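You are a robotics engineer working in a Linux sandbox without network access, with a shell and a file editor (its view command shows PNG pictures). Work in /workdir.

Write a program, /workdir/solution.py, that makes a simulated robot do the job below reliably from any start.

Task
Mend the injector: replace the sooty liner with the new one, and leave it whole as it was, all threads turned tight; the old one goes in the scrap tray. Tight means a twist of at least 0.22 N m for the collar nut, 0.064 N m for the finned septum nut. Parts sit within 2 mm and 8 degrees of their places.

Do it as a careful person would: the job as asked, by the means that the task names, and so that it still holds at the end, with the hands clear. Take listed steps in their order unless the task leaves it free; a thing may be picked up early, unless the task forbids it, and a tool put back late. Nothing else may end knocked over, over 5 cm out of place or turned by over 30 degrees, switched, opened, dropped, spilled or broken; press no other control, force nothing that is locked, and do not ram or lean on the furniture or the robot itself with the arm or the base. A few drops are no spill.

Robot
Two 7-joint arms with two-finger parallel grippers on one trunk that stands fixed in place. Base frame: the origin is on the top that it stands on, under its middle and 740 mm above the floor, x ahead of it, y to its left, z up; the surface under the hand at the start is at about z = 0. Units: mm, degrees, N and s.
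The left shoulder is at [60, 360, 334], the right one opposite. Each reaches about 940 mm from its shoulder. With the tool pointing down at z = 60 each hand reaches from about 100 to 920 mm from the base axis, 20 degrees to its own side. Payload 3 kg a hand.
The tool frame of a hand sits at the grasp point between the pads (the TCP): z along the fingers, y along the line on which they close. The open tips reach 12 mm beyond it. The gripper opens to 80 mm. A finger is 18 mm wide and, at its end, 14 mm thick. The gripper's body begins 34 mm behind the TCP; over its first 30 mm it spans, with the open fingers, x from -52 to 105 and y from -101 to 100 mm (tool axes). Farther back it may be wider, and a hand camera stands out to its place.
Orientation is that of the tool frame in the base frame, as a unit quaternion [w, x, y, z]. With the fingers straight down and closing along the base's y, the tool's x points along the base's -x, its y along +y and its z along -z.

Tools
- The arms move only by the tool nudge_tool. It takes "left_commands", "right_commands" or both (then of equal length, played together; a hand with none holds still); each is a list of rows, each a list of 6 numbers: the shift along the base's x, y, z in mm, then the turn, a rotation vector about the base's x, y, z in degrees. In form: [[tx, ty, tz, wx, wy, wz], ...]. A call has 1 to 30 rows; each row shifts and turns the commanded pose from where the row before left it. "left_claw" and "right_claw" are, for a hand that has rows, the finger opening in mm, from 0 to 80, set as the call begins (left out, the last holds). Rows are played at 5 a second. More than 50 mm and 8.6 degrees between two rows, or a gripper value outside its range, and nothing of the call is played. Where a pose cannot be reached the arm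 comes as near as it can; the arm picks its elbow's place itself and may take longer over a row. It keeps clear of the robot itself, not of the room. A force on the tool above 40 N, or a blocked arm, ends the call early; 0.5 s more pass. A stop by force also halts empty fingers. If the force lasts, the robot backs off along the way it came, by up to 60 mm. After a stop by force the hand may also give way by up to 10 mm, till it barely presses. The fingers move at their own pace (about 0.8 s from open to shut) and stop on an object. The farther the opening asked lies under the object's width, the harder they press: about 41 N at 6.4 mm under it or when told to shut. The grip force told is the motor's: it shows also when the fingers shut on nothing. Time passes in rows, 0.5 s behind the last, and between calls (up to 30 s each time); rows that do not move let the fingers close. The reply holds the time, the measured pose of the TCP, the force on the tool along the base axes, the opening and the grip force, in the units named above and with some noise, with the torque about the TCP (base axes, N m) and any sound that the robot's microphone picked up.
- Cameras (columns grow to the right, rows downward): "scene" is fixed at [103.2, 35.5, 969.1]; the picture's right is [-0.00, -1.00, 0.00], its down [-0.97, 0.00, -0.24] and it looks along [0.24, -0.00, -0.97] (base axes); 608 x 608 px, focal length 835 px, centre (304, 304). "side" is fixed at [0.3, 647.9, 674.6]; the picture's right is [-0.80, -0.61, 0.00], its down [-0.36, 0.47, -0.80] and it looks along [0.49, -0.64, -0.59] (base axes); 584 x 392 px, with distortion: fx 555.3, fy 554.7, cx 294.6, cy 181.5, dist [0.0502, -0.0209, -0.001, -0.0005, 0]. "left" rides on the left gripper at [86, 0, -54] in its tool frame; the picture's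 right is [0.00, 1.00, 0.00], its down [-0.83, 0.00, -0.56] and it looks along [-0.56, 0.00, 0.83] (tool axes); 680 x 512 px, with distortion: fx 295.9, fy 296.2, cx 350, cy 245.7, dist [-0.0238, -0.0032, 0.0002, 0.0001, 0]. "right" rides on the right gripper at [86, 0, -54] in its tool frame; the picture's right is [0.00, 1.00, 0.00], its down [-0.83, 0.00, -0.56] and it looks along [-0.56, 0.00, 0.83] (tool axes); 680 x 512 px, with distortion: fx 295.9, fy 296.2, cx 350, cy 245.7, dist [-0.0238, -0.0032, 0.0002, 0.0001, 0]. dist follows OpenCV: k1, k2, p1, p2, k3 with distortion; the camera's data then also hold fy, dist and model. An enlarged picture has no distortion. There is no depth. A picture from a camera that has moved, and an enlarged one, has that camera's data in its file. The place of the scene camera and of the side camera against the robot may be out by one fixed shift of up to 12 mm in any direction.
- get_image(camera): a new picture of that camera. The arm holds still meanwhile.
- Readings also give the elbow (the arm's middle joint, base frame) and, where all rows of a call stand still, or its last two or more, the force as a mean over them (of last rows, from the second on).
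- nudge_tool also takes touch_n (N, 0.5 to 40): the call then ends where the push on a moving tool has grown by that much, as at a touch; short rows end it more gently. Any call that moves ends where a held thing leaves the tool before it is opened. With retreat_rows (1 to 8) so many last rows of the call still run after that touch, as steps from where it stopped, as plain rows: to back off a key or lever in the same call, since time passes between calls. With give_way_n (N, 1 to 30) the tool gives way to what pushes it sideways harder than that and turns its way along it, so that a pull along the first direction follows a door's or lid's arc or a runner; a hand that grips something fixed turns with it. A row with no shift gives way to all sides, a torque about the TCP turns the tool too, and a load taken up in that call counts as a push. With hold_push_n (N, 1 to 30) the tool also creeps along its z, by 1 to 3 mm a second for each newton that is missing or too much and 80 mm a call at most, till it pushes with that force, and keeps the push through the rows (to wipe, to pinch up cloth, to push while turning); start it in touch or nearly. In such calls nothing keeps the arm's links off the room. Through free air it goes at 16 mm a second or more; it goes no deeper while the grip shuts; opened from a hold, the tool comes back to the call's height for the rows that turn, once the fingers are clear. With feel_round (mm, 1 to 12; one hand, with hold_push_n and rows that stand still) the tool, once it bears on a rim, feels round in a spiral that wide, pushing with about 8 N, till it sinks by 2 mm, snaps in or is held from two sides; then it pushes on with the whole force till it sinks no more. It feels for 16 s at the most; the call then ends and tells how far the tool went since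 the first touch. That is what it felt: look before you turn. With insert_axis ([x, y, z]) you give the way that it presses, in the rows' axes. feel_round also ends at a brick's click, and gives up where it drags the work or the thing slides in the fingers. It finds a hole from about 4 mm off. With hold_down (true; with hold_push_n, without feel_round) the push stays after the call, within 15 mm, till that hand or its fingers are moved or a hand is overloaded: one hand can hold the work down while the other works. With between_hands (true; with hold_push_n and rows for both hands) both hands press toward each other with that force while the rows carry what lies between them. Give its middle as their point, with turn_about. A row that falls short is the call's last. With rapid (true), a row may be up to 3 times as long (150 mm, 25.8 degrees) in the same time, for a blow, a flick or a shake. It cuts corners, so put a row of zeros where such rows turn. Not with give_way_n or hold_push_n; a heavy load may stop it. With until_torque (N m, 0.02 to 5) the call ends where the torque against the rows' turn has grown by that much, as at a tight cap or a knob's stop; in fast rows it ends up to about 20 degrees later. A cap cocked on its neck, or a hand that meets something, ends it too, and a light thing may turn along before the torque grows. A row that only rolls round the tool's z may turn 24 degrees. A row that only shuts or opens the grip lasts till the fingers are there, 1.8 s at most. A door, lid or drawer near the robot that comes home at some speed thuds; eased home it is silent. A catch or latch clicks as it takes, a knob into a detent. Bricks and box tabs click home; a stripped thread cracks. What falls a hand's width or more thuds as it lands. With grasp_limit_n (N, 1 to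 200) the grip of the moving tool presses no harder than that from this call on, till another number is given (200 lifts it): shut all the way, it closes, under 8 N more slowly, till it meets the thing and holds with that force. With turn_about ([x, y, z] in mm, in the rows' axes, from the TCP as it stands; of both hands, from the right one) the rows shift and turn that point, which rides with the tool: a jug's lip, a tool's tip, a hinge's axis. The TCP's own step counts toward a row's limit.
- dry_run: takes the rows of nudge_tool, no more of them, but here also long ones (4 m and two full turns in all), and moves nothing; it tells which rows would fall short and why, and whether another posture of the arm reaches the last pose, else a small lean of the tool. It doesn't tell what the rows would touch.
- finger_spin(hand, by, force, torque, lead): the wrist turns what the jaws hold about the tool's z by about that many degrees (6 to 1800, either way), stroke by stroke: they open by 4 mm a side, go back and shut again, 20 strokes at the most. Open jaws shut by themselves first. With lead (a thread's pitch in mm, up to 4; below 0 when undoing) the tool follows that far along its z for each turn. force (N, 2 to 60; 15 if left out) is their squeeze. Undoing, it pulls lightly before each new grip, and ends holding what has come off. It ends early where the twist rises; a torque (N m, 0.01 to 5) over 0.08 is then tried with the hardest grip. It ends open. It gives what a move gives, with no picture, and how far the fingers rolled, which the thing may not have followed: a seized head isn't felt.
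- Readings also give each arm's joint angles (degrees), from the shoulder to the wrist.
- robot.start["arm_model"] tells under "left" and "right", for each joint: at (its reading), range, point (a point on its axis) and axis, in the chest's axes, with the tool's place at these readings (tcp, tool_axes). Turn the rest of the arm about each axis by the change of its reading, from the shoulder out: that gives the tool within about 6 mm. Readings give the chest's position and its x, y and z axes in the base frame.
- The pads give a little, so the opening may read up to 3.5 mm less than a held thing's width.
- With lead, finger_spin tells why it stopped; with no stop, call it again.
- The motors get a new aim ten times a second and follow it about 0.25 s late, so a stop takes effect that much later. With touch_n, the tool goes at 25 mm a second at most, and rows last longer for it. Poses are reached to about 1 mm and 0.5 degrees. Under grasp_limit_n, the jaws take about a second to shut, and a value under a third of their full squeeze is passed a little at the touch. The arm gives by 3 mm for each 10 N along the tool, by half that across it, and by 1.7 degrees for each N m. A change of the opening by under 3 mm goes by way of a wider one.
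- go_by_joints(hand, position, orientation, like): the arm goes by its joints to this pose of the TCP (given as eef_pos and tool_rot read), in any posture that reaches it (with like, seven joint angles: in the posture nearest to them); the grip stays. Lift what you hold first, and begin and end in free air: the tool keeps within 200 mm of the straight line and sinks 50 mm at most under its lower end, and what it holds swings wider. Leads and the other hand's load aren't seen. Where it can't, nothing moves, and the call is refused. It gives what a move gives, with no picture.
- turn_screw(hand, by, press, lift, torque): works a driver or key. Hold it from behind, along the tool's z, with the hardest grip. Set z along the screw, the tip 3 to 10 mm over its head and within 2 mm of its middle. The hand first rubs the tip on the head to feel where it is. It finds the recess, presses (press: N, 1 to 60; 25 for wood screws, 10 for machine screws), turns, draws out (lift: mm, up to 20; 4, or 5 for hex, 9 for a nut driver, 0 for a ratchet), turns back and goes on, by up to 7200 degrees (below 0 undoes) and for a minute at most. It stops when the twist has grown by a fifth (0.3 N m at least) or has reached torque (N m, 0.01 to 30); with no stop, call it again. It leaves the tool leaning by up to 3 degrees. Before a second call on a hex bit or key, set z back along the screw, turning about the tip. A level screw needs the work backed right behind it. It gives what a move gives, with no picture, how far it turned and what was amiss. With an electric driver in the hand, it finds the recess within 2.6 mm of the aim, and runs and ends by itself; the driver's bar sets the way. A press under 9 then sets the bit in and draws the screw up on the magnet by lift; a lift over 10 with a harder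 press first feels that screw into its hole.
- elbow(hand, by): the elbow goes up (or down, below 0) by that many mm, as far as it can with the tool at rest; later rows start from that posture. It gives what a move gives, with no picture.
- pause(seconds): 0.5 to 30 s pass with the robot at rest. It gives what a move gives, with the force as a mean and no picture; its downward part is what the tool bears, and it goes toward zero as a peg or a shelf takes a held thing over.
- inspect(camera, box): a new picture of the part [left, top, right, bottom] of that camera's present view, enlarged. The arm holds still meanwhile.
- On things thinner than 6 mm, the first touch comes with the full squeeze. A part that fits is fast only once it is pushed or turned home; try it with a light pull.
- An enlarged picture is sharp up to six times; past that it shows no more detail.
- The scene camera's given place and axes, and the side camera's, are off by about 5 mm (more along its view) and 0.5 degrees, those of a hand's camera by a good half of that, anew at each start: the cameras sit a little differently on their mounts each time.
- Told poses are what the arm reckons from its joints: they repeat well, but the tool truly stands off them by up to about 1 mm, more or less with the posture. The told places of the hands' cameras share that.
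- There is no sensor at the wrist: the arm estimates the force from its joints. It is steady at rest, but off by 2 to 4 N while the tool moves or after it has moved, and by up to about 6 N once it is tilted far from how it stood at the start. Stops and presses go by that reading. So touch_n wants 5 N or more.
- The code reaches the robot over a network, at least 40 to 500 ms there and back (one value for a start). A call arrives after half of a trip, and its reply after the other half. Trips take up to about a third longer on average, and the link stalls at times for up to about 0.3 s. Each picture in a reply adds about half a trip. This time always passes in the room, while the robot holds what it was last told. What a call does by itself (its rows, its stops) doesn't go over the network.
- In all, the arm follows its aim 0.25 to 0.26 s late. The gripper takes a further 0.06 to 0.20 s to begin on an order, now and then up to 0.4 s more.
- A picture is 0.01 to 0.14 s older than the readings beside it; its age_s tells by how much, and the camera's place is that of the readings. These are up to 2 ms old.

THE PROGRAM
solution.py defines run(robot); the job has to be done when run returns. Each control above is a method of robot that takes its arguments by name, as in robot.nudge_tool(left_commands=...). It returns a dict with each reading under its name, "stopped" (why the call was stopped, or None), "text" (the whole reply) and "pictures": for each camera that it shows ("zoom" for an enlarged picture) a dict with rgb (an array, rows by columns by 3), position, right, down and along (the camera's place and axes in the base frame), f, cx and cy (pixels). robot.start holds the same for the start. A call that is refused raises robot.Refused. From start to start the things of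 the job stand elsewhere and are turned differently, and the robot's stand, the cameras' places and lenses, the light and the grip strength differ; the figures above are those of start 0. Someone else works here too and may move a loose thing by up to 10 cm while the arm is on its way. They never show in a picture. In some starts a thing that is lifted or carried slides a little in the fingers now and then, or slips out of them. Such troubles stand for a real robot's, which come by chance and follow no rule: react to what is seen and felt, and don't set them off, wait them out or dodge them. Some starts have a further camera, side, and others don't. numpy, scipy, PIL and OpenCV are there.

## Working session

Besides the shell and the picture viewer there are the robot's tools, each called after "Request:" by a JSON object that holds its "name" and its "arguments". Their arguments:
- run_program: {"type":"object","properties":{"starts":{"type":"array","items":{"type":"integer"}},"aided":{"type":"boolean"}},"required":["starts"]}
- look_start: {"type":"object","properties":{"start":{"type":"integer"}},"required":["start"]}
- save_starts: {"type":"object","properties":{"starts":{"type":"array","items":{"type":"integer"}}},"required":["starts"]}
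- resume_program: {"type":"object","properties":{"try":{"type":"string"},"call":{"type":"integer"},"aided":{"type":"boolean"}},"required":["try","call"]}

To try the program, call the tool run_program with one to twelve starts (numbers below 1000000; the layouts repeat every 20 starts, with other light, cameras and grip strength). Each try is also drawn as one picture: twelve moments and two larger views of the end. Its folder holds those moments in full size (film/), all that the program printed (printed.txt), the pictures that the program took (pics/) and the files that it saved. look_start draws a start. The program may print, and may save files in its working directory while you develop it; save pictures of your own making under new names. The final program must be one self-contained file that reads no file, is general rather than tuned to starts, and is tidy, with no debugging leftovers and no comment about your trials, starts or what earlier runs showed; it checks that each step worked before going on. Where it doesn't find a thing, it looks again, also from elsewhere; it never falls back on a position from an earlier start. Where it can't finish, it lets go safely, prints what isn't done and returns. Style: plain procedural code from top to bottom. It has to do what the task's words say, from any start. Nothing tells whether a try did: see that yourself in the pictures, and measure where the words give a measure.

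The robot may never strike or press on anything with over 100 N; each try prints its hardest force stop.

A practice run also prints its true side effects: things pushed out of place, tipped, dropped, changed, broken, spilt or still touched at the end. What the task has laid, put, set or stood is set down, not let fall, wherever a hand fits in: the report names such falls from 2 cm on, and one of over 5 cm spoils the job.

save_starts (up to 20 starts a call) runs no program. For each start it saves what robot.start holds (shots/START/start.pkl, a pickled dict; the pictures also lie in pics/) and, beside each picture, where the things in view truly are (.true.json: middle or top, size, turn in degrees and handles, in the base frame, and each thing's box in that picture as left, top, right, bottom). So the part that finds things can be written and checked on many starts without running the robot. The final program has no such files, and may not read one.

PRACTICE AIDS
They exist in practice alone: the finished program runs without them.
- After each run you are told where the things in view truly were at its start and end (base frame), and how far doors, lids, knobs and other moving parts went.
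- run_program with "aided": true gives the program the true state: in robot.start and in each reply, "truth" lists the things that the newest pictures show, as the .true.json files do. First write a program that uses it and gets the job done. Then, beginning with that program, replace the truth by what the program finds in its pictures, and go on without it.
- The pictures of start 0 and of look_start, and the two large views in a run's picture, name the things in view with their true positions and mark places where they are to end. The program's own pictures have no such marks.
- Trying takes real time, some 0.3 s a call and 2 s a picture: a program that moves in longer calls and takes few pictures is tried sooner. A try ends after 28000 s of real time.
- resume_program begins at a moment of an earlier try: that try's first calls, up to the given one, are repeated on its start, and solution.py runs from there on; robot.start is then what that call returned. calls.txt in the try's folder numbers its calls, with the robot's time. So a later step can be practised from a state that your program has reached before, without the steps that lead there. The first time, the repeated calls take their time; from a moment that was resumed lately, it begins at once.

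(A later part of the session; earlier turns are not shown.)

```bash
cd /workdir && cat dev/x9.py; cat runs/049_start621/printed.txt | head -60; cat runs/050_start709/printed.txt | head -60
```

```text
def yaws(tag):
    r=state['robot'].get_image(camera='right')
    T={t['name']:t for t in r['truth']}
    b=T['injector base']['yaw']
    print(tag,'base',b,'rel',[round(wrap(T[n]['yaw']-b)) for n in('injector head','collar nut','finned septum nut') if n in T])
def st(a,f):
    grip(f); g=reading('gripper_force'); roll(a); release(44); roll(-a); yaws('%d %.1fN'%(a,g))
def x9():
    roll(25); yaws('start'); y=heading()
    for f in (14,18,22,26,30,30,40): st(-25,f)
    st(55,45)
    for tq in (0.15,0.22,0.28):
        r=call('finger_spin',hand='right',by=70,force=26,torque=tq,lead=1.3); release(44); roll(wrap(y-heading()))
        yaws('spin %.2f %s'%(tq,(r['stopped'] or '')[:50]))
start base -70.0 rel [-1, 22, -1]
-25 11.3N base -70.0 rel [-1, 22, -1]
-25 18.9N base -70.0 rel [-1, 22, -1]
-25 22.3N base -70.0 rel [-1, 22, -1]
-25 25.1N base -70.0 rel [-1, 22, -1]
-25 30.1N base -70.0 rel [-1, 21, -1]
-25 29.5N base -70.0 rel [-1, 21, -1]
-25 37.8N base -70.0 rel [-1, 18, -1]
55 37.9N base -70.0 rel [-1, 73, -1]
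spin 0.15 the twist at the wrist rose to the torque asked fo base -70.0 rel [-1, 38, -1]
spin 0.22 the twist at the wrist rose to the torque asked fo base -70.0 rel [-1, 29, -1]
spin 0.28 the twist at the wrist rose to the torque asked fo base -70.0 rel [-1, 29, -1]
The injector is mended.
start base -112.0 rel [0, -4, 0]
-25 13.9N base -112.0 rel [-1, -4, -1]
-25 17.0N base -112.0 rel [-1, -4, -1]
-25 19.1N base -112.0 rel [-1, -5, -1]
-25 23.1N base -113.0 rel [0, -4, 0]
-25 30.8N base -113.0 rel [-1, -5, -1]
-25 29.9N base -113.0 rel [-1, -5, -1]
-25 34.1N base -113.0 rel [-1, -6, -1]
55 33.8N base -113.0 rel [-1, 50, -1]
spin 0.15 the twist at the wrist rose to the torque asked fo base -113.0 rel [-1, 11, -1]
spin 0.22 the twist at the wrist rose to the torque asked fo base -113.0 rel [-1, 2, -1]
spin 0.28 the twist at the wrist rose to the torque asked fo base -113.0 rel [-1, 0, -1]
The injector is mended.
```

```bash
cd /workdir && for s in 717 713 714; do echo == $s; awk '/> tighten_collar/,/> fit_guard/' runs/054_start$s/log.txt | grep -A22 "> spun_tight" | cut -c1-420 | sed 's/j=\[[^]]*\]//' | head -34; done
```

```text
== 717
 > spun_tight 58.16 540 26 0.28 1.30
  #202 t=268.4 r [0.0, 0.0, 0.0, 90.1] -> p=[330.7, 75.9, 100.7] y=79.1  F=[-2.3, 0.5, 1.4] Tz=0.17 o=42.2 g=0.0  
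  #203 t=319.6 r [0, 0, 0, 0]{'hand': 'right', 'by': 540, 'force': 26, 'torque': 0.3, 'lead': 1.3} -> p=[329.0, 75.2, 100.6] y=77.6  F=[-2.3, -0.4, -1.0] Tz=0.01 o=50.5 g=0.1 STOP:t the wrist rose to the torque asked for ['fingers rolled: 342.0', 'strokes: 7', 'stopped: the twist at the wrist rose to the torque asked for']
 < spun_tight = True
 > stroke 58.16 20 -5 30 33
  #204 t=320.4 r [0.0, 0.0, 0.0, 0.6] -> p=[329.0, 75.2, 100.6] y=78.1  F=[-1.7, -0.3, 0.4] Tz=0.04 o=50.5 g=0.1  
  #205 t=322.0 r [0.0, 0.0, 0.0, 0.0]{'grasp_limit_n': 30, 'claw': 0} -> p=[329.0, 75.2, 100.6] y=78.1  F=[-1.0, -0.3, 0.2] Tz=0.13 o=32.3 g=30.2  
  #206 t=323.5 r [0.0, 0.0, 0.0, -25.0] -> p=[329.1, 75.2, 100.7] y=53.2  F=[-2.5, -0.3, 0.8] Tz=-0.12 o=32.7 g=28.2  
  #207 t=324.6 r [0.0, 0.0, 0.0, 0.0]{'claw': 42} -> p=[329.1, 75.2, 100.6] y=53.2  F=[-1.5, -0.7, 0.4] Tz=-0.06 o=41.6 g=0.1  
> tighten_septum_nut
 #208 t=325.6 r [0.0, 0.0, 25.4, 0.0] -> p=[329.1, 74.9, 126.4] y=53.2  F=[-2.4, 0.6, 0.2] Tz=-0.06 o=41.6 g=0.1  
 > spun_tight 58.16 720 8 0.08 1.00
  #209 t=326.6 r [0.0, 0.0, 0.0, 24.9] -> p=[329.4, 75.0, 126.0] y=78.6  F=[-1.2, 0.9, 0.4] Tz=0.09 o=41.6 g=0.1  
  #210 t=339.4 r [0, 0, 0, 0]{'hand': 'right', 'by': 720, 'force': 8, 'torque': 0.1, 'lead': 1.0} -> p=[329.5, 75.0, 125.6] y=77.7  F=[-0.6, -0.1, -0.6] Tz=0.09 o=45.5 g=0.1 STOP:t the wrist rose to the torque asked for ['fingers rolled: 0.0', 'strokes: 2', 'stopped: the twist at the wrist rose to the torque asked for']
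 < spun_tight = True
 > stroke 58.16 20 -10 13 30
  #211 t=340.2 r [0.0, 0.0, 0.0, 0.5] -> p=[329.5, 75.0, 125.6] y=78.1  F=[-1.2, -0.6, -0.7] Tz=0.0 o=45.5 g=0.2  
  #212 t=341.9 r [0.0, 0.0, 0.0, 0.0]{'grasp_limit_n': 13, 'claw': 0} -> p=[329.5, 75.0, 125.6] y=78.1  F=[-1.5, 0.2, -0.5] Tz=-0.03 o=29.4 g=11.0  
  #213 t=342.9 r [0.0, 0.0, 0.0, -30.0] -> p=[329.7, 75.1, 125.7] y=48.4  F=[-1.4, -1.4, -0.3] Tz=0.17 o=29.4 g=10.8  
  #214 t=344.3 r [0.0, 0.0, 0.0, 0.0]{'claw': 42} -> p=[329.7, 75.1, 125.6] y=48.4  F=[-1.5, -1.2, 0.2] Tz=0.07 o=42.2 g=0.0  
 #215 t=345.1 r [0.0, 0.0, 0.0, 9.7] -> p=[329.6, 75.2, 125.6] y=58.2  F=[-1.6, 0.8, -0.1] Tz=0.02 o=42.2 g=0.0  
 #216 t=346.0 r [0.0, 0.0, 30.4, 0.0] -> p=[329.3, 74.9, 156.5] y=58.0  F=[0.6, 1.8, -0.3] Tz=0.14 o=42.2 g=0.0  
> fit_guard
== 713
 > spun_tight 66.79 540 26 0.28 1.30
  #202 t=279.6 r [0.0, 0.0, 0.0, 90.2] -> p=[205.7, -19.6, 99.6] y=87.1  F=[0.1, -1.5, 1.0] Tz=0.05 o=41.7 g=0.0  
  #203 t=307.5 r [0, 0, 0, 0]{'hand': 'right', 'by': 540, 'force': 26, 'torque': 0.3, 'lead': 1.3} -> p=[203.2, -24.9, 101.3] y=117.1  F=[0.9, -1.7, 1.2] Tz=0.11 o=51.3 g=0.1 STOP:t the wrist rose to the torque asked for ['fingers rolled: 185.0', 'strokes: 4', 'stopped: the twist at the wrist rose to the torque asked for']
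 < spun_tight = True
 > stroke 66.79 20 -5 30 33
  #204 t=308.5 r [0.0, 0.0, 0.0, -30.3] -> p=[203.1, -25.2, 101.4] y=86.4  F=[0.9, -1.6, 1.6] Tz=0.25 o=51.3 g=0.0  
  #205 t=310.1 r [0.0, 0.0, 0.0, 0.0]{'grasp_limit_n': 30, 'claw': 0} -> p=[203.1, -25.3, 101.3] y=86.5  F=[1.7, -0.4, 1.5] Tz=0.3 o=32.1 g=27.5  
  #206 t=311.6 r [0.0, 0.0, 0.0, -25.0] -> p=[202.9, -25.2, 101.3] y=61.8  F=[-0.4, -2.4, 0.5] Tz=-0.1 o=33.0 g=25.2  
  #207 t=312.6 r [0.0, 0.0, 0.0, 0.0]{'claw': 42} -> p=[202.8, -25.1, 101.3] y=61.8  F=[-0.6, -1.3, 1.1] Tz=0.05 o=42.0 g=0.0  
> tighten_septum_nut
 #208 t=313.4 r [0.0, 0.0, 24.7, 0.0] -> p=[203.6, -25.0, 125.8] y=61.8  F=[-0.1, -1.8, 0.0] Tz=0.04 o=42.0 g=0.0  
 > spun_tight 66.79 720 8 0.08 1.00
  #209 t=314.4 r [0.0, 0.0, 0.0, 25.0] -> p=[203.1, -24.7, 126.0] y=87.1  F=[-0.1, 0.1, -0.3] Tz=0.1 o=42.0 g=0.1  
  #210 t=327.1 r [0, 0, 0, 0]{'hand': 'right', 'by': 720, 'force': 8, 'torque': 0.1, 'lead': 1.0} -> p=[203.1, -24.6, 125.6] y=82.3  F=[-1.0, -1.4, 1.6] Tz=0.01 o=46.5 g=0.0 STOP:t the wrist rose to the torque asked for ['fingers rolled: 2.0', 'strokes: 2', 'stopped: the twist at the wrist rose to the torque asked for']
 < spun_tight = True
 > stroke 66.79 20 -10 13 30
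  #211 t=327.9 r [0.0, 0.0, 0.0, 4.5] -> p=[203.2, -24.6, 125.6] y=86.9  F=[0.8, -1.1, -0.5] Tz=0.03 o=46.5 g=0.0  
  #212 t=330.2 r [0.0, 0.0, 0.0, 0.0]{'grasp_limit_n': 13, 'claw': 0} -> p=[203.1, -24.6, 125.5] y=86.8  F=[0.5, -1.5, -0.3] Tz=0.09 o=29.7 g=11.9  
  #213 t=331.2 r [0.0, 0.0, 0.0, -30.0] -> p=[202.8, -24.6, 125.8] y=56.9  F=[-0.1, -0.7, -0.4] Tz=0.1 o=29.7 g=12.5  
  #214 t=332.2 r [0.0, 0.0, 0.0, 0.0]{'claw': 42} -> p=[202.8, -24.5, 125.8] y=56.9  F=[-0.1, -1.5, -0.8] Tz=0.07 o=41.7 g=0.0  
 #215 t=333.0 r [0.0, 0.0, 0.0, 9.9] -> p=[202.8, -24.6, 125.6] y=66.9  F=[-0.9, -1.5, 0.8] Tz=0.06 o=41.7 g=0.0  
 #216 t=334.0 r [0.0, 0.0, 30.4, 0.0] -> p=[202.8, -24.8, 156.4] y=66.7  F=[0.7, -1.1, -0.9] Tz=0.05 o=41.7 g=0.0  
> fit_guard
== 714
 > spun_tight 67.59 540 26 0.28 1.30
  #202 t=300.0 r [0.0, 0.0, 0.0, 90.0] -> p=[241.4, 80.2, 99.4] y=88.4  F=[-2.6, -0.4, 0.1] Tz=0.04 o=42.3 g=0.1  
  #203 t=328.1 r [0, 0, 0, 0]{'hand': 'right', 'by': 540, 'force': 26, 'torque': 0.3, 'lead': 1.3} -> p=[243.1, 78.8, 98.5] y=124.8  F=[-1.9, 0.4, -2.0] Tz=0.05 o=50.5 g=0.0 STOP:t the wrist rose to the torque asked for ['fingers rolled: 181.0', 'strokes: 4', 'stopped: the twist at the wrist rose to the torque asked for']
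 < spun_tight = True
 > stroke 67.59 20 -5 30 33
  #204 t=329.1 r [0.0, 0.0, 0.0, -37.2] -> p=[242.8, 78.5, 99.1] y=87.6  F=[-1.0, 0.1, -0.8] Tz=-0.12 o=50.5 g=0.0  
  #205 t=330.8 r [0.0, 0.0, 0.0, 0.0]{'grasp_limit_n': 30, 'claw': 0} -> p=[242.9, 78.6, 98.8] y=87.7  F=[0.0, 0.1, -0.3] Tz=-0.08 o=33.1 g=25.8  
  #206 t=331.9 r [0.0, 0.0, 0.0, -25.0] -> p=[242.6, 78.6, 98.6] y=62.8  F=[-0.7, -0.4, -0.6] Tz=0.14 o=32.5 g=24.3  
  #207 t=333.1 r [0.0, 0.0, 0.0, 0.0]{'claw': 42} -> p=[242.6, 78.6, 98.6] y=62.8  F=[-1.6, -0.9, -0.9] Tz=-0.03 o=41.5 g=0.1  
> tighten_septum_nut
 #208 t=334.2 r [0.0, 0.0, 27.4, 0.0] -> p=[242.4, 78.5, 125.6] y=62.8  F=[-0.9, 0.7, -2.7] Tz=-0.02 o=41.5 g=0.1  
 > spun_tight 67.59 720 8 0.08 1.00
  #209 t=335.3 r [0.0, 0.0, 0.0, 24.8] -> p=[242.2, 78.8, 126.1] y=87.6  F=[1.7, -1.0, -1.5] Tz=-0.14 o=41.5 g=0.1  
  #210 t=348.6 r [0, 0, 0, 0]{'hand': 'right', 'by': 720, 'force': 8, 'torque': 0.1, 'lead': 1.0} -> p=[242.6, 79.5, 125.7] y=76.8  F=[-0.8, -0.4, -1.3] Tz=-0.02 o=46.4 g=0.2 STOP:t the wrist rose to the torque asked for ['fingers rolled: 2.0', 'strokes: 2', 'stopped: the twist at the wrist rose to the torque asked for']
 < spun_tight = True
 > stroke 67.59 20 -10 13 30
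  #211 t=349.6 r [0.0, 0.0, 0.0, 10.8] -> p=[242.5, 79.5, 125.6] y=87.7  F=[-1.0, -0.3, -1.9] Tz=-0.01 o=46.4 g=0.1  
  #212 t=351.8 r [0.0, 0.0, 0.0, 0.0]{'grasp_limit_n': 13, 'claw': 0} -> p=[242.5, 79.5, 125.5] y=87.7  F=[-1.0, -0.5, -2.6] Tz=0.01 o=29.6 g=12.6  
  #213 t=352.9 r [0.0, 0.0, 0.0, -30.0] -> p=[242.8, 79.6, 125.5] y=57.8  F=[-0.6, 0.4, -0.5] Tz=0.0 o=29.6 g=12.7  
  #214 t=353.9 r [0.0, 0.0, 0.0, 0.0]{'claw': 42} -> p=[242.8, 79.6, 125.5] y=57.8  F=[0.1, 0.0, -0.2] Tz=-0.01 o=41.5 g=0.0  
 #215 t=354.9 r [0.0, 0.0, 0.0, 9.8] -> p=[242.8, 79.7, 125.6] y=67.6  F=[-2.0, -0.9, -1.2] Tz=0.07 o=41.5 g=0.0  
 #216 t=356.0 r [0.0, 0.0, 30.4, 0.0] -> p=[242.5, 79.7, 156.4] y=67.6  F=[0.3, 2.1, -2.6] Tz=-0.12 o=41.5 g=0.0  
> fit_guard
```

```bash
cd /workdir && cat > dev/sum.sh <<'E'
#!/bin/sh
# sum.sh RUNNO: calls, slips, touches and retries of each start of a traced batch
cd /workdir/runs
for d in $1_start*; do f=$d/log.txt
echo "$d calls=$(grep -c '^ *#' $f) slips=$(grep -c 'held thing left' $f) takeF=$(grep -c '< take = False' $f) none=$(grep -c 'find_.* = None' $f) reach=$(grep -v dry $f | grep -c 'out of reach') tip=$(grep 'liner_in_hand =' $f | sed 's/.*= //' | tr -d ' ' | tr '\n' ' ') rod=$(grep 'find_rod' $f | sed 's/.*= (\([0-9.]*\).*/\1/' | tr '\n' ' ') spun=$(grep '< spun_tight' $f | sed 's/.*= //' | cut -c1 | tr -d '\n') feel=$(grep '< feel_nut' $f | sed 's/.*= //' | tr '\n' ' ') $(tail -1 $d/printed.txt | cut -c1-60)"
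done
E
chmod +x dev/sum.sh; dev/sum.sh 054; dev/sum.sh 048
```

```text
054_start712 calls=244 slips=0 takeF=0 none=0 reach=0 tip=[0.11,-0.05,76.18]  rod=0.29  spun=TT feel=96.90 96.90  The injector is mended.
054_start713 calls=246 slips=0 takeF=0 none=0 reach=0 tip=[-0.16,-0.5,78.24]  rod=0.32  spun=TT feel=97.30 97.50  The injector is mended.
054_start714 calls=246 slips=0 takeF=0 none=0 reach=0 tip=[-0.19,1.0,76.93]  rod=0.28  spun=TT feel=96.40 96.80  The injector is mended.
054_start715 calls=348 slips=1 takeF=0 none=16 reach=0 tip=[-0.26,0.55,76.59]  rod=0.28  spun=TT feel=96.80 96.90  The injector is mended.
054_start716 calls=257 slips=0 takeF=0 none=0 reach=0 tip=[-1.07,-0.5,76.38]  rod=0.25  spun=TT feel=97.10 96.90  The injector is mended.
054_start717 calls=246 slips=0 takeF=0 none=0 reach=0 tip=[-0.19,0.1,76.16]  rod=0.31  spun=TT feel=97.00 96.90  The injector is mended.
054_start718 calls=244 slips=0 takeF=0 none=0 reach=0 tip=[-0.19,0.1,77.08]  rod=0.26  spun=TT feel=97.20 97.00  The injector is mended.
054_start719 calls=244 slips=0 takeF=0 none=0 reach=0 tip=[-0.36,0.1,77.18]  rod=0.30  spun=TT feel=97.00 97.10  The injector is mended.
054_start720 calls=244 slips=0 takeF=0 none=0 reach=0 tip=[0.01,-0.65,78.13]  rod=0.26  spun=TT feel=96.80 96.90  The injector is mended.
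054_start721 calls=244 slips=0 takeF=0 none=0 reach=0 tip=[-0.88,-0.2,76.92]  rod=0.33  spun=TT feel=97.10 96.90  The injector is mended.
054_start722 calls=244 slips=0 takeF=0 none=0 reach=0 tip=[-0.44,0.55,76.26]  rod=0.33  spun=TT feel=97.10 96.90  The injector is mended.
054_start723 calls=244 slips=0 takeF=0 none=0 reach=0 tip=[-0.27,0.25,76.76]  rod=0.31  spun=TT feel=96.80 96.50  The injector is mended.
048_start700 calls=244 slips=0 takeF=0 none=0 reach=0 tip=[-0.25,0.25,76.41]  rod=0.27  spun=TT feel=97.00 97.20  The injector is mended.
048_start701 calls=244 slips=0 takeF=0 none=0 reach=0 tip=[0.54,-0.05,76.83]  rod=0.30  spun=TT feel=97.40 97.40  The injector is mended.
048_start702 calls=262 slips=1 takeF=0 none=0 reach=0 tip=[-0.24,0.25,76.41]  rod=0.29  spun=TT feel=96.40 96.40  The injector is mended.
048_start703 calls=244 slips=0 takeF=0 none=0 reach=0 tip=[-0.23,0.7,76.41]  rod=0.30  spun=TT feel=96.60 96.60  The injector is mended.
048_start704 calls=246 slips=0 takeF=0 none=0 reach=0 tip=[-0.96,-0.95,77.62]  rod=0.32  spun=TT feel=96.90 97.00  The injector is mended.
048_start705 calls=246 slips=0 takeF=0 none=0 reach=0 tip=[-0.35,-0.65,78.09]  rod=0.32  spun=TT feel=97.00 97.30  The injector is mended.
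048_start706 calls=245 slips=0 takeF=0 none=0 reach=0 tip=[0.19,1.3,77.71]  rod=0.29  spun=TT feel=97.10 97.00  The injector is mended.
048_start707 calls=244 slips=0 takeF=0 none=0 reach=0 tip=[-0.89,0.7,76.78]  rod=0.29  spun=TT feel=96.60 96.80  The injector is mended.
048_start708 calls=244 slips=0 takeF=0 none=0 reach=0 tip=[0.09,1.0,76.81]  rod=0.32  spun=TT feel=96.80 97.00  The injector is mended.
048_start709 calls=244 slips=0 takeF=0 none=0 reach=0 tip=[-0.26,-0.2,77.04]  rod=0.29  spun=TT feel=97.40 97.40  The injector is mended.
048_start710 calls=244 slips=0 takeF=0 none=0 reach=0 tip=[-0.98,-0.35,77.49]  rod=0.31  spun=TT feel=97.20 97.30  The injector is mended.
048_start711 calls=244 slips=0 takeF=0 none=0 reach=0 tip=[0.24,-0.2,77.35]  rod=0.27  spun=TT feel=97.10 96.90  The injector is mended.
```

Request:
{"name": "run_program", "arguments": {"starts": [724,725,726,727,728,729,730,731,732,733,734,735]}}

```text
start 724: the program ran to its end; ended at 454 s after 244 calls; force stops 0; side effects: none; picture: runs/055_start724/film.png
truly, at the start (base frame, mm): injector base middle [350.0, -13.0, 42.0], turned -65.0 degrees; liner middle [288.0, 182.0, 47.0], turned -89.0 degrees; injector head middle [350.0, -13.0, 102.0], turned -65.0 degrees; collar nut middle [350.0, -13.0, 83.0], turned -65.0 degrees; finned septum nut middle [350.0, -13.0, 123.0], turned -65.0 degrees; heat guard middle [350.0, -13.0, 77.0], turned -65.0 degrees; scrap tray top [269.0, -203.0, 4.0], turned -96.0 degrees; injector leaflet middle [569.0, 13.0, 133.0], turned -93.0 degrees; purple glove carton middle [580.0, -385.0, 35.0], turned -96.0 degrees; scrap tray middle [269.0, -203.0, 11.0], turned -96.0 degrees; green wipes box middle [580.0,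 385.0, 40.0], turned -82.0 degrees
truly, at the end (base frame, mm): injector base middle [349.0, -14.0, 42.0], turned -65.0 degrees; liner middle [349.0, -13.0, 61.0], turned -114.0 degrees; collar nut middle [349.0, -14.0, 83.0], turned -65.0 degrees; finned septum nut middle [350.0, -13.0, 123.0], turned -67.0 degrees; heat guard middle [349.0, -14.0, 77.0], turned -65.0 degrees; sooty liner middle [268.0, -203.0, 8.0], turned -7.0 degrees; scrap tray top [268.0, -206.0, 4.0], turned -96.0 degrees; centrifuge stop key middle [452.0, 804.0, 166.0], slid to -0.0 (shut 0.0, open 2.0); purple glove carton middle [580.0, -385.0, 35.0], turned -96.0 degrees; green wipes box middle [580.0, 385.0, 40.0], turned -82.0 degrees; centrifuge start key middle [452.0, 844.0, 166.0], slid to -0.0 (shut 0.0, open 2.0)
truly, parts that move: centrifuge stop key slides from 0 (shut) to 2 (open) mm: -0 at the start, -0 to -0 on the way, -0 at the end; centrifuge start key slides from 0 (shut) to 2 (open) mm: -0 at the start, -0 to -0 on the way, -0 at the end
The injector is mended.

start 725: the program ran to its end; ended at 372 s after 244 calls; force stops 0; side effects: none; picture: runs/055_start725/film.png
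truly, at the start (base frame, mm): injector base middle [332.0, -74.0, 42.0], turned -49.0 degrees; liner middle [339.0, 118.0, 47.0], turned -74.0 degrees; collar nut middle [332.0, -74.0, 83.0], turned -49.0 degrees; finned septum nut middle [332.0, -74.0, 123.0], turned -49.0 degrees; heat guard middle [332.0, -74.0, 77.0], turned -49.0 degrees; scrap tray top [348.0, -262.0, 4.0], turned -103.0 degrees; injector leaflet middle [604.0, -18.0, 133.0], turned -86.0 degrees; purple glove carton middle [630.0, -435.0, 35.0], turned -96.0 degrees; green wipes box middle [630.0, 335.0, 40.0], turned -82.0 degrees; scrap tray middle [348.0, -262.0, 11.0], turned -103.0 degrees
truly, at the end (base frame, mm): injector base middle [332.0, -75.0, 42.0], turned -50.0 degrees; liner middle [332.0, -75.0, 61.0], turned -89.0 degrees; collar nut middle [332.0, -75.0, 83.0], turned -40.0 degrees; finned septum nut middle [332.0, -76.0, 123.0], turned -51.0 degrees; heat guard middle [332.0, -75.0, 77.0], turned -50.0 degrees; sooty liner middle [348.0, -259.0, 8.0], turned -11.0 degrees; scrap tray top [348.0, -264.0, 4.0], turned -102.0 degrees; purple glove carton middle [630.0, -435.0, 35.0], turned -96.0 degrees
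The injector is mended.

start 726: the program ran to its end; ended at 379 s after 247 calls; force stops 0; side effects: none; picture: runs/055_start726/film.png
truly, at the start (base frame, mm): injector base middle [248.0, 70.0, 42.0], turned -128.0 degrees; liner middle [198.0, 240.0, 47.0], turned -90.0 degrees; collar nut middle [248.0, 70.0, 83.0], turned -128.0 degrees; finned septum nut middle [248.0, 70.0, 123.0], turned -128.0 degrees; heat guard middle [248.0, 70.0, 77.0], turned -128.0 degrees; scrap tray top [203.0, -150.0, 4.0], turned -86.0 degrees; injector leaflet middle [464.0, 57.0, 133.0], turned -87.0 degrees; purple glove carton middle [480.0, -335.0, 35.0], turned -96.0 degrees; green wipes box middle [480.0, 435.0, 40.0], turned -82.0 degrees
truly, at the end (base frame, mm): injector base middle [248.0, 69.0, 42.0], turned -128.0 degrees; liner middle [249.0, 69.0, 61.0], turned -167.0 degrees; collar nut middle [248.0, 69.0, 83.0], turned -106.0 degrees; finned septum nut middle [249.0, 68.0, 123.0], turned -129.0 degrees; heat guard middle [248.0, 69.0, 77.0], turned -128.0 degrees; sooty liner middle [204.0, -150.0, 8.0], turned -147.0 degrees; scrap tray top [203.0, -151.0, 4.0], turned -86.0 degrees; green wipes box middle [480.0, 435.0, 40.0], turned -82.0 degrees; purple glove carton middle [480.0, -335.0, 35.0], turned -96.0 degrees
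The injector is mended.

start 727: the program ran to its end; ended at 437 s after 253 calls; force stops 0; side effects: none; picture: runs/055_start727/film.png
truly, at the start (base frame, mm): injector base middle [327.0, 116.0, 42.0], turned -118.0 degrees; liner middle [304.0, 278.0, 47.0], turned -88.0 degrees; collar nut middle [327.0, 116.0, 83.0], turned -118.0 degrees; finned septum nut middle [327.0, 116.0, 123.0], turned -118.0 degrees; heat guard middle [327.0, 116.0, 77.0], turned -118.0 degrees; scrap tray top [287.0, -90.0, 4.0], turned -80.0 degrees; green wipes box middle [580.0, 485.0, 40.0], turned -82.0 degrees; injector leaflet middle [555.0, 99.0, 133.0], turned -95.0 degrees; purple glove carton middle [580.0, -285.0, 35.0], turned -96.0 degrees; new liner stand middle [296.0, 278.0, 21.0], turned -88.0 degrees; scrap tray middle [287.0, -90.0, 11.0], turned -80.0 degrees
truly, at the end (base frame, mm): injector base middle [327.0, 115.0, 42.0], turned -118.0 degrees; liner middle [327.0, 115.0, 61.0], turned -95.0 degrees; collar nut middle [327.0, 115.0, 83.0], turned -109.0 degrees; finned septum nut middle [328.0, 115.0, 123.0], turned -118.0 degrees; heat guard middle [327.0, 115.0, 77.0], turned -120.0 degrees; sooty liner middle [287.0, -88.0, 8.0], turned -160.0 degrees; scrap tray top [289.0, -93.0, 4.0], turned -80.0 degrees; green wipes box middle [580.0, 485.0, 40.0], turned -82.0 degrees; purple glove carton middle [580.0, -285.0, 35.0], turned -96.0 degrees
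The injector is mended.

start 728: the program ran to its end; ended at 365 s after 244 calls; force stops 0; side effects: none; picture: runs/055_start728/film.png
truly, at the start (base frame, mm): injector base middle [284.0, 65.0, 42.0], turned -150.0 degrees; liner middle [353.0, 262.0, 47.0], turned -63.0 degrees; collar nut middle [284.0, 65.0, 83.0], turned -150.0 degrees; finned septum nut middle [284.0, 65.0, 123.0], turned -150.0 degrees; heat guard middle [284.0, 65.0, 77.0], turned -150.0 degrees; scrap tray top [345.0, -124.0, 4.0], turned -109.0 degrees; injector leaflet middle [621.0, 173.0, 133.0], turned -90.0 degrees; green wipes box middle [630.0, 485.0, 40.0], turned -82.0 degrees; purple glove carton middle [630.0, -285.0, 35.0], turned -96.0 degrees; new liner stand middle [346.0, 259.0, 21.0], turned -63.0 degrees
truly, at the end (base frame, mm): injector base middle [283.0, 65.0, 42.0], turned -150.0 degrees; liner middle [283.0, 65.0, 61.0], turned -66.0 degrees; collar nut middle [283.0, 65.0, 83.0], turned -146.0 degrees; finned septum nut middle [283.0, 65.0, 123.0], turned -150.0 degrees; heat guard middle [283.0, 65.0, 77.0], turned -149.0 degrees; sooty liner middle [345.0, -121.0, 8.0], turned 164.0 degrees; scrap tray top [344.0, -126.0, 4.0], turned -109.0 degrees; green wipes box middle [630.0, 485.0, 40.0], turned -82.0 degrees
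The injector is mended.

start 729: the program ran to its end; ended at 370 s after 244 calls; force stops 0; side effects: none; picture: runs/055_start729/film.png
truly, at the start (base frame, mm): injector base middle [320.0, 96.0, 42.0], turned -111.0 degrees; liner middle [335.0, 274.0, 47.0], turned -93.0 degrees; injector head middle [320.0, 96.0, 102.0], turned -111.0 degrees; collar nut middle [320.0, 96.0, 83.0], turned -111.0 degrees; finned septum nut middle [320.0, 96.0, 123.0], turned -111.0 degrees; heat guard middle [320.0, 96.0, 77.0], turned -111.0 degrees; scrap tray top [342.0, -89.0, 4.0], turned -88.0 degrees; injector leaflet middle [591.0, 158.0, 133.0], turned -93.0 degrees; new liner stand middle [327.0, 275.0, 21.0], turned -93.0 degrees; purple glove carton middle [630.0, -285.0, 35.0], turned -96.0 degrees; green wipes box middle [630.0, 485.0, 40.0], turned -82.0 degrees; scrap tray middle [342.0, -89.0, 11.0], turned -88.0 degrees
truly, at the end (base frame, mm): injector base middle [320.0, 95.0, 42.0], turned -113.0 degrees; liner middle [321.0, 95.0, 61.0], turned -103.0 degrees; injector head middle [321.0, 95.0, 102.0], turned -114.0 degrees; collar nut middle [320.0, 95.0, 83.0], turned -116.0 degrees; finned septum nut middle [321.0, 95.0, 123.0], turned -114.0 degrees; heat guard middle [320.0, 95.0, 77.0], turned -112.0 degrees; sooty liner middle [340.0, -85.0, 8.0], turned 0.0 degrees; scrap tray top [341.0, -90.0, 4.0], turned -88.0 degrees; green wipes box middle [630.0, 485.0, 40.0], turned -82.0 degrees
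The injector is mended.

start 730: the program ran to its end; ended at 441 s after 244 calls; force stops 0; side effects: none; picture: runs/055_start730/film.png
truly, at the start (base frame, mm): injector base middle [309.0, 67.0, 42.0], turned -60.0 degrees; liner middle [298.0, 240.0, 47.0], turned -90.0 degrees; collar nut middle [309.0, 67.0, 83.0], turned -60.0 degrees; finned septum nut middle [309.0, 67.0, 123.0], turned -60.0 degrees; heat guard middle [309.0, 67.0, 77.0], turned -60.0 degrees; scrap tray top [304.0, -121.0, 4.0], turned -97.0 degrees; purple glove carton middle [580.0, -335.0, 35.0], turned -96.0 degrees; green wipes box middle [580.0, 435.0, 40.0], turned -82.0 degrees; injector leaflet middle [565.0, 47.0, 133.0], turned -89.0 degrees; new liner stand middle [290.0, 240.0, 21.0], turned -90.0 degrees
truly, at the end (base frame, mm): injector base middle [309.0, 67.0, 42.0], turned -60.0 degrees; collar nut middle [309.0, 67.0, 83.0], turned -50.0 degrees; finned septum nut middle [308.0, 67.0, 123.0], turned -60.0 degrees; heat guard middle [309.0, 67.0, 77.0], turned -60.0 degrees; sooty liner middle [303.0, -119.0, 8.0], turned -8.0 degrees; scrap tray top [305.0, -122.0, 4.0], turned -97.0 degrees; green wipes box middle [580.0, 435.0, 40.0], turned -82.0 degrees; purple glove carton middle [580.0, -335.0, 35.0], turned -96.0 degrees
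The injector is mended.

start 731: the program ran to its end; ended at 379 s after 244 calls; force stops 0; side effects: none; picture: runs/055_start731/film.png
truly, at the start (base frame, mm): injector base middle [198.0, -42.0, 42.0], turned -123.0 degrees; liner middle [234.0, 130.0, 47.0], turned -91.0 degrees; collar nut middle [198.0, -42.0, 83.0], turned -123.0 degrees; finned septum nut middle [198.0, -42.0, 123.0], turned -123.0 degrees; heat guard middle [198.0, -42.0, 77.0], turned -123.0 degrees; scrap tray top [234.0, -248.0, 4.0], turned -79.0 degrees; purple glove carton middle [530.0, -435.0, 35.0], turned -96.0 degrees; injector leaflet middle [502.0, -107.0, 133.0], turned -84.0 degrees; scrap tray middle [234.0, -248.0, 11.0], turned -79.0 degrees
truly, at the end (base frame, mm): injector base middle [197.0, -42.0, 42.0], turned -124.0 degrees; liner middle [197.0, -42.0, 61.0], turned -96.0 degrees; collar nut middle [197.0, -42.0, 83.0], turned -111.0 degrees; finned septum nut middle [198.0, -42.0, 123.0], turned -125.0 degrees; heat guard middle [197.0, -42.0, 77.0], turned -123.0 degrees; sooty liner middle [234.0, -249.0, 8.0], turned 179.0 degrees; scrap tray top [233.0, -250.0, 4.0], turned -79.0 degrees; purple glove carton middle [530.0, -435.0, 35.0], turned -96.0 degrees; green wipes box middle [530.0, 335.0, 40.0], turned -82.0 degrees
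The injector is mended.

start 732: the program ran to its end; ended at 428 s after 265 calls; force stops 0; side effects: none; picture: runs/055_start732/film.png
truly, at the start (base frame, mm): injector base middle [341.0, -44.0, 42.0], turned -97.0 degrees; liner middle [301.0, 110.0, 47.0], turned -89.0 degrees; injector head middle [341.0, -44.0, 102.0], turned -97.0 degrees; collar nut middle [341.0, -44.0, 83.0], turned -97.0 degrees; finned septum nut middle [341.0, -44.0, 123.0], turned -97.0 degrees; heat guard middle [341.0, -44.0, 77.0], turned -97.0 degrees; scrap tray top [305.0, -269.0, 4.0], turned -81.0 degrees; injector leaflet middle [570.0, -113.0, 133.0], turned -93.0 degrees; purple glove carton middle [580.0, -435.0, 35.0], turned -96.0 degrees; scrap tray middle [305.0, -269.0, 11.0], turned -81.0 degrees; green wipes box middle [580.0, 335.0, 40.0], turned -82.0 degrees; new liner stand middle [293.0, 109.0, 21.0], turned -89.0 degrees
truly, at the end (base frame, mm): injector base middle [341.0, -44.0, 42.0], turned -97.0 degrees; liner middle [341.0, -44.0, 61.0], turned -105.0 degrees; injector head middle [341.0, -44.0, 102.0], turned -98.0 degrees; collar nut middle [341.0, -44.0, 83.0], turned -91.0 degrees; finned septum nut middle [341.0, -44.0, 123.0], turned -98.0 degrees; heat guard middle [341.0, -44.0, 77.0], turned -105.0 degrees; sooty liner middle [306.0, -270.0, 8.0], turned 7.0 degrees; scrap tray top [305.0, -271.0, 4.0], turned -81.0 degrees; purple glove carton middle [580.0, -435.0, 35.0], turned -96.0 degrees; green wipes box middle [580.0, 335.0, 40.0], turned -82.0 degrees
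The injector is mended.

start 733: the program ran to its end; ended at 415 s after 256 calls; force stops 0; side effects: none; picture: runs/055_start733/film.png
truly, at the start (base frame, mm): injector base middle [206.0, -20.0, 42.0], turned -105.0 degrees; liner middle [248.0, 140.0, 47.0], turned -90.0 degrees; collar nut middle [206.0, -20.0, 83.0], turned -105.0 degrees; finned septum nut middle [206.0, -20.0, 123.0], turned -105.0 degrees; heat guard middle [206.0, -20.0, 77.0], turned -105.0 degrees; scrap tray top [249.0, -274.0, 4.0], turned -104.0 degrees; injector leaflet middle [493.0, -63.0, 133.0], turned -88.0 degrees; purple glove carton middle [530.0, -435.0, 35.0], turned -96.0 degrees; green wipes box middle [530.0, 335.0, 40.0], turned -82.0 degrees; new liner stand middle [240.0, 140.0, 21.0], turned -90.0 degrees
truly, at the end (base frame, mm): injector base middle [205.0, -20.0, 42.0], turned -106.0 degrees; collar nut middle [205.0, -20.0, 83.0], turned -110.0 degrees; finned septum nut middle [206.0, -20.0, 123.0], turned -107.0 degrees; heat guard middle [205.0, -20.0, 77.0], turned -109.0 degrees; sooty liner middle [247.0, -274.0, 8.0], turned -24.0 degrees; scrap tray top [249.0, -275.0, 4.0], turned -104.0 degrees; purple glove carton middle [530.0, -435.0, 35.0], turned -96.0 degrees; centrifuge lid middle [548.0, 850.0, 328.0], turned to -0.0 degrees (shut 0.0, open 98.0); green wipes box middle [530.0, 335.0, 40.0], turned -82.0 degrees
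truly, parts that move: centrifuge lid turns from 0 (shut) to 98 (open) degrees: -0 at the start, -0 to -0 on the way, -0 at the end
The injector is mended.

start 734: the program ran to its end; ended at 395 s after 248 calls; force stops 0; side effects: none; picture: runs/055_start734/film.png
truly, at the start (base frame, mm): injector base middle [244.0, 79.0, 42.0], turned -144.0 degrees; liner middle [298.0, 240.0, 47.0], turned -90.0 degrees; collar nut middle [244.0, 79.0, 83.0], turned -144.0 degrees; finned septum nut middle [244.0, 79.0, 123.0], turned -144.0 degrees; heat guard middle [244.0, 79.0, 77.0], turned -144.0 degrees; scrap tray top [304.0, -191.0, 4.0], turned -82.0 degrees; green wipes box middle [580.0, 435.0, 40.0], turned -82.0 degrees; injector leaflet middle [542.0, 1.0, 133.0], turned -86.0 degrees; purple glove carton middle [580.0, -335.0, 35.0], turned -96.0 degrees; scrap tray middle [304.0, -191.0, 11.0], turned -82.0 degrees; new liner stand middle [290.0, 240.0, 21.0], turned -90.0 degrees
truly, at the end (base frame, mm): injector base middle [244.0, 79.0, 42.0], turned -144.0 degrees; collar nut middle [244.0, 79.0, 83.0], turned -132.0 degrees; finned septum nut middle [244.0, 79.0, 123.0], turned -144.0 degrees; heat guard middle [244.0, 79.0, 77.0], turned -144.0 degrees; sooty liner middle [304.0, -189.0, 8.0], turned -169.0 degrees; scrap tray top [304.0, -195.0, 4.0], turned -82.0 degrees; green wipes box middle [580.0, 435.0, 40.0], turned -82.0 degrees; purple glove carton middle [580.0, -335.0, 35.0], turned -96.0 degrees
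The injector is mended.

start 735: the program ran to its end; ended at 364 s after 244 calls; force stops 0; side effects: none; picture: runs/055_start735/film.png
truly, at the start (base frame, mm): injector base middle [323.0, -70.0, 42.0], turned -99.0 degrees; liner middle [288.0, 123.0, 47.0], turned -79.0 degrees; collar nut middle [323.0, -70.0, 83.0], turned -99.0 degrees; finned septum nut middle [323.0, -70.0, 123.0], turned -99.0 degrees; heat guard middle [323.0, -70.0, 77.0], turned -99.0 degrees; scrap tray top [291.0, -289.0, 4.0], turned -73.0 degrees; purple glove carton middle [580.0, -435.0, 35.0], turned -96.0 degrees; injector leaflet middle [560.0, -93.0, 133.0], turned -94.0 degrees; green wipes box middle [580.0, 335.0, 40.0], turned -82.0 degrees; scrap tray middle [291.0, -289.0, 11.0], turned -73.0 degrees; new liner stand middle [280.0, 122.0, 21.0], turned -79.0 degrees
truly, at the end (base frame, mm): injector base middle [323.0, -70.0, 42.0], turned -100.0 degrees; liner middle [323.0, -70.0, 61.0], turned -97.0 degrees; collar nut middle [323.0, -70.0, 83.0], turned -93.0 degrees; finned septum nut middle [323.0, -70.0, 123.0], turned -101.0 degrees; heat guard middle [323.0, -70.0, 77.0], turned -100.0 degrees; sooty liner middle [292.0, -289.0, 8.0], turned -6.0 degrees; scrap tray top [292.0, -291.0, 4.0], turned -73.0 degrees; purple glove carton middle [580.0, -435.0, 35.0], turned -96.0 degrees; green wipes box middle [580.0, 335.0, 40.0], turned -82.0 degrees
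The injector is mended.
```

```bash
cd /workdir; dev/sum.sh 055; for s in 727 732 733; do echo == $s; grep -v "^ *#" runs/055_start$s/log.txt | sed 's/\[.*//; s/=.*//' | awk '{$1=$1};1' > /tmp/a$s; done; grep -v "^ *#" runs/055_start724/log.txt | sed 's/\[.*//; s/=.*//' | awk '{$1=$1};1' > /tmp/a0; for s in 727 732 733; do echo == $s; diff /tmp/a0 /tmp/a$s | grep '^[<>] ' | grep -v "stroke\|spun" | tr '\n' ';' | cut -c1-900; echo; done
```

```text
055_start724 calls=244 slips=0 takeF=0 none=0 reach=0 tip=[-0.23,0.55,76.69]  rod=0.32  spun=TT feel=96.60 96.60  The injector is mended.
055_start725 calls=244 slips=0 takeF=0 none=0 reach=0 tip=[-0.44,-0.5,76.28]  rod=0.32  spun=TT feel=97.00 97.00  The injector is mended.
055_start726 calls=247 slips=0 takeF=0 none=0 reach=0 tip=[-0.12,-0.65,76.53]  rod=0.23  spun=TT feel=96.90 97.00  The injector is mended.
055_start727 calls=253 slips=0 takeF=0 none=3 reach=0 tip=[-0.38,-0.05,76.34]  rod=0.29  spun=TT feel=96.70 96.90  The injector is mended.
055_start728 calls=244 slips=0 takeF=0 none=0 reach=0 tip=[-1.39,0.55,76.4]  rod=0.31  spun=TT feel=96.90 96.90  The injector is mended.
055_start729 calls=244 slips=0 takeF=0 none=0 reach=0 tip=[0.45,-0.05,76.88]  rod=0.26  spun=TT feel=97.30 97.20  The injector is mended.
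055_start730 calls=244 slips=0 takeF=0 none=0 reach=0 tip=[-0.0,0.55,78.16]  rod=0.24  spun=TT feel=96.90 96.70  The injector is mended.
055_start731 calls=244 slips=0 takeF=0 none=0 reach=0 tip=[-0.66,-0.05,77.32]  rod=0.30  spun=TT feel=96.90 97.10  The injector is mended.
055_start732 calls=265 slips=1 takeF=0 none=0 reach=0 tip=[-0.03,0.4,77.59]  rod=0.30  spun=TT feel=97.10 97.10  The injector is mended.
055_start733 calls=256 slips=1 takeF=0 none=0 reach=0 tip=[0.02,0.4,77.96]  rod=0.32  spun=TT feel=97.00 97.00  The injector is mended.
055_start734 calls=248 slips=0 takeF=0 none=0 reach=0 tip=[0.46,-1.25,77.6]  rod=0.30  spun=TT feel=97.20 96.90  The injector is mended.
055_start735 calls=244 slips=0 takeF=0 none=0 reach=0 tip=[-1.07,0.1,77.46]  rod=0.28  spun=TT feel=96.70 96.80  The injector is mended.
== 727
== 732
== 733
== 727
> < find_opening view guard;> < find_opening view guard;> < find_opening view guard;> < find_opening view guard;

== 732
> > fetch guard 216;> > find_parked guard;> < find_opening view guard;> < find_opening view guard;> < find_parked;> > choose_approach;> < choose_approach;> > take;> < take;> < fetch;> < find_plate view injector;> < find_opening view nut;> < guard_shows view;

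== 733
> < find_plate view injector;> < find_opening view nut;> > choose_spot guard;> < choose_spot;> < guard_shows view;> > take;> < take;
```

```bash
cd /workdir && awk '/> fit_guard/,/> put_guard_on/' runs/055_start727/log.txt | cut -c1-170 | sed 's/j=\[[^]]*\]//'
```

```text
> fit_guard
 > fetch guard 216
  > find_parked guard
   #215 t=375.7 r [91.9, 107.4, 9.5, -50.5]{'claw': 80} -> p=[420.0, 223.0, 165.1] y=9.9  F=[-1.2, -0.5, 0.7] Tz=0.14 o=79.5 g=0.1  
   #216 pic33 right [0, 0, 680, 512]
   < find_opening view guard [399.9, 219.7] 74 130 = [400.76, 220.12]
   #217 t=377.4 r [0.5, 0.5, -26.1, -0.2] -> p=[420.2, 223.3, 139.4] y=9.6  F=[-0.4, -1.9, 0.4] Tz=0.16 o=79.5 g=0.0  
   #218 pic34 right [176, 85, 523, 346]
   < find_opening view guard [400.76, 220.12] 74 25 = None
   #219 t=379.8 r [-0.0, 19.7, 0.0, 40.0] -> p=[420.1, 243.5, 139.7] y=49.8  F=[-0.9, -1.8, 1.4] Tz=0.11 o=79.5 g=0.1  
   #220 pic35 right [168, 59, 529, 331]
   < find_opening view guard [400.76, 220.12] 74 25 = None
   #221 t=383.3 r [6.5, -38.5, -0.3, -80.2] -> p=[426.6, 204.9, 139.4] y=-30.9  F=[-0.6, -0.3, 1.8] Tz=0.15 o=79.5 g=0.0  
   #222 pic36 right [167, 58, 530, 331]
   < find_opening view guard [400.76, 220.12] 74 25 = None
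   #223 t=386.3 r [0.0, 0.0, 0.0, 200.5] -> p=[427.4, 203.9, 138.8] y=170.5  F=[1.0, -1.1, 0.7] Tz=0.09 o=79.5 g=0.0  
   #224 pic37 right [0, 0, 680, 512]
   < find_opening view guard [399.9, 219.7] 74 130 = [406.64, 270.87]
   #225 t=387.8 r [0.0, 0.0, 26.2, 0.0] -> p=[427.1, 204.2, 165.8] y=169.9  F=[-0.2, -0.9, -0.4] Tz=0.0 o=79.5 g=0.0  
   #226 t=392.8 r [-0.7, 70.0, -0.8, -160.3] -> p=[425.5, 274.6, 164.3] y=9.5  F=[-0.1, -2.3, 2.0] Tz=0.22 o=79.5 g=0.1  
   #227 pic38 right [199, 81, 499, 307]
   < find_opening view guard [406.64, 270.87] 74 25 = [405.66, 271.64]
  < find_parked = [405.66, 271.64]
  > choose_approach [405.66, 271.64] 64 164.30 9.62 arr (0)
   #228 dry every row is in reach
  < choose_approach = (9.62,0)
  > take [405.66, 271.64] 64 9.62 50 25
   #229 t=395.1 r [-19.8, -3.0, 0.0, 0.1]{'claw': 70} -> p=[405.3, 271.8, 164.7] y=9.8  F=[-0.5, -1.5, 2.1] Tz=0.06 o=69.6 g=0.1  
   #230 t=399.6 r [0.4, -0.2, -94.7, -0.1]{'touch_n': 6} -> p=[405.6, 271.6, 68.7] y=9.8  F=[-2.7, -1.2, 3.7] Tz=0.2 o=69.6 g=0.0  
   #231 t=400.6 r [0.1, 0.0, -2.7, -0.1]{'touch_n': 6} -> p=[405.6, 271.4, 66.6] y=9.3  F=[-1.8, -0.9, 3.6] Tz=0.23 o=69.6 g=0.1  
   #232 t=401.6 r [0.1, 0.2, -2.6, 0.3]{'touch_n': 6} -> p=[405.6, 271.6, 64.0] y=9.8  F=[-1.2, -1.0, 3.5] Tz=0.24 o=69.6 g=0.1  
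   #233 t=403.4 r [0.0, 0.0, 0.0, 0.0]{'grasp_limit_n': 25, 'claw': 0} -> p=[406.1, 271.9, 64.0] y=9.9  F=[-0.4, -0.9, 2.2] Tz=0.09 o=49.6 g=
  < take = True
  #234 t=406.4 r [0.0, 0.0, 152.0, 0.0] -> p=[405.2, 272.2, 215.7] y=9.9  F=[-0.3, -1.5, 0.3] Tz=0.02 o=49.6 g=24.3  
 < fetch = True
 > put_guard_on
```

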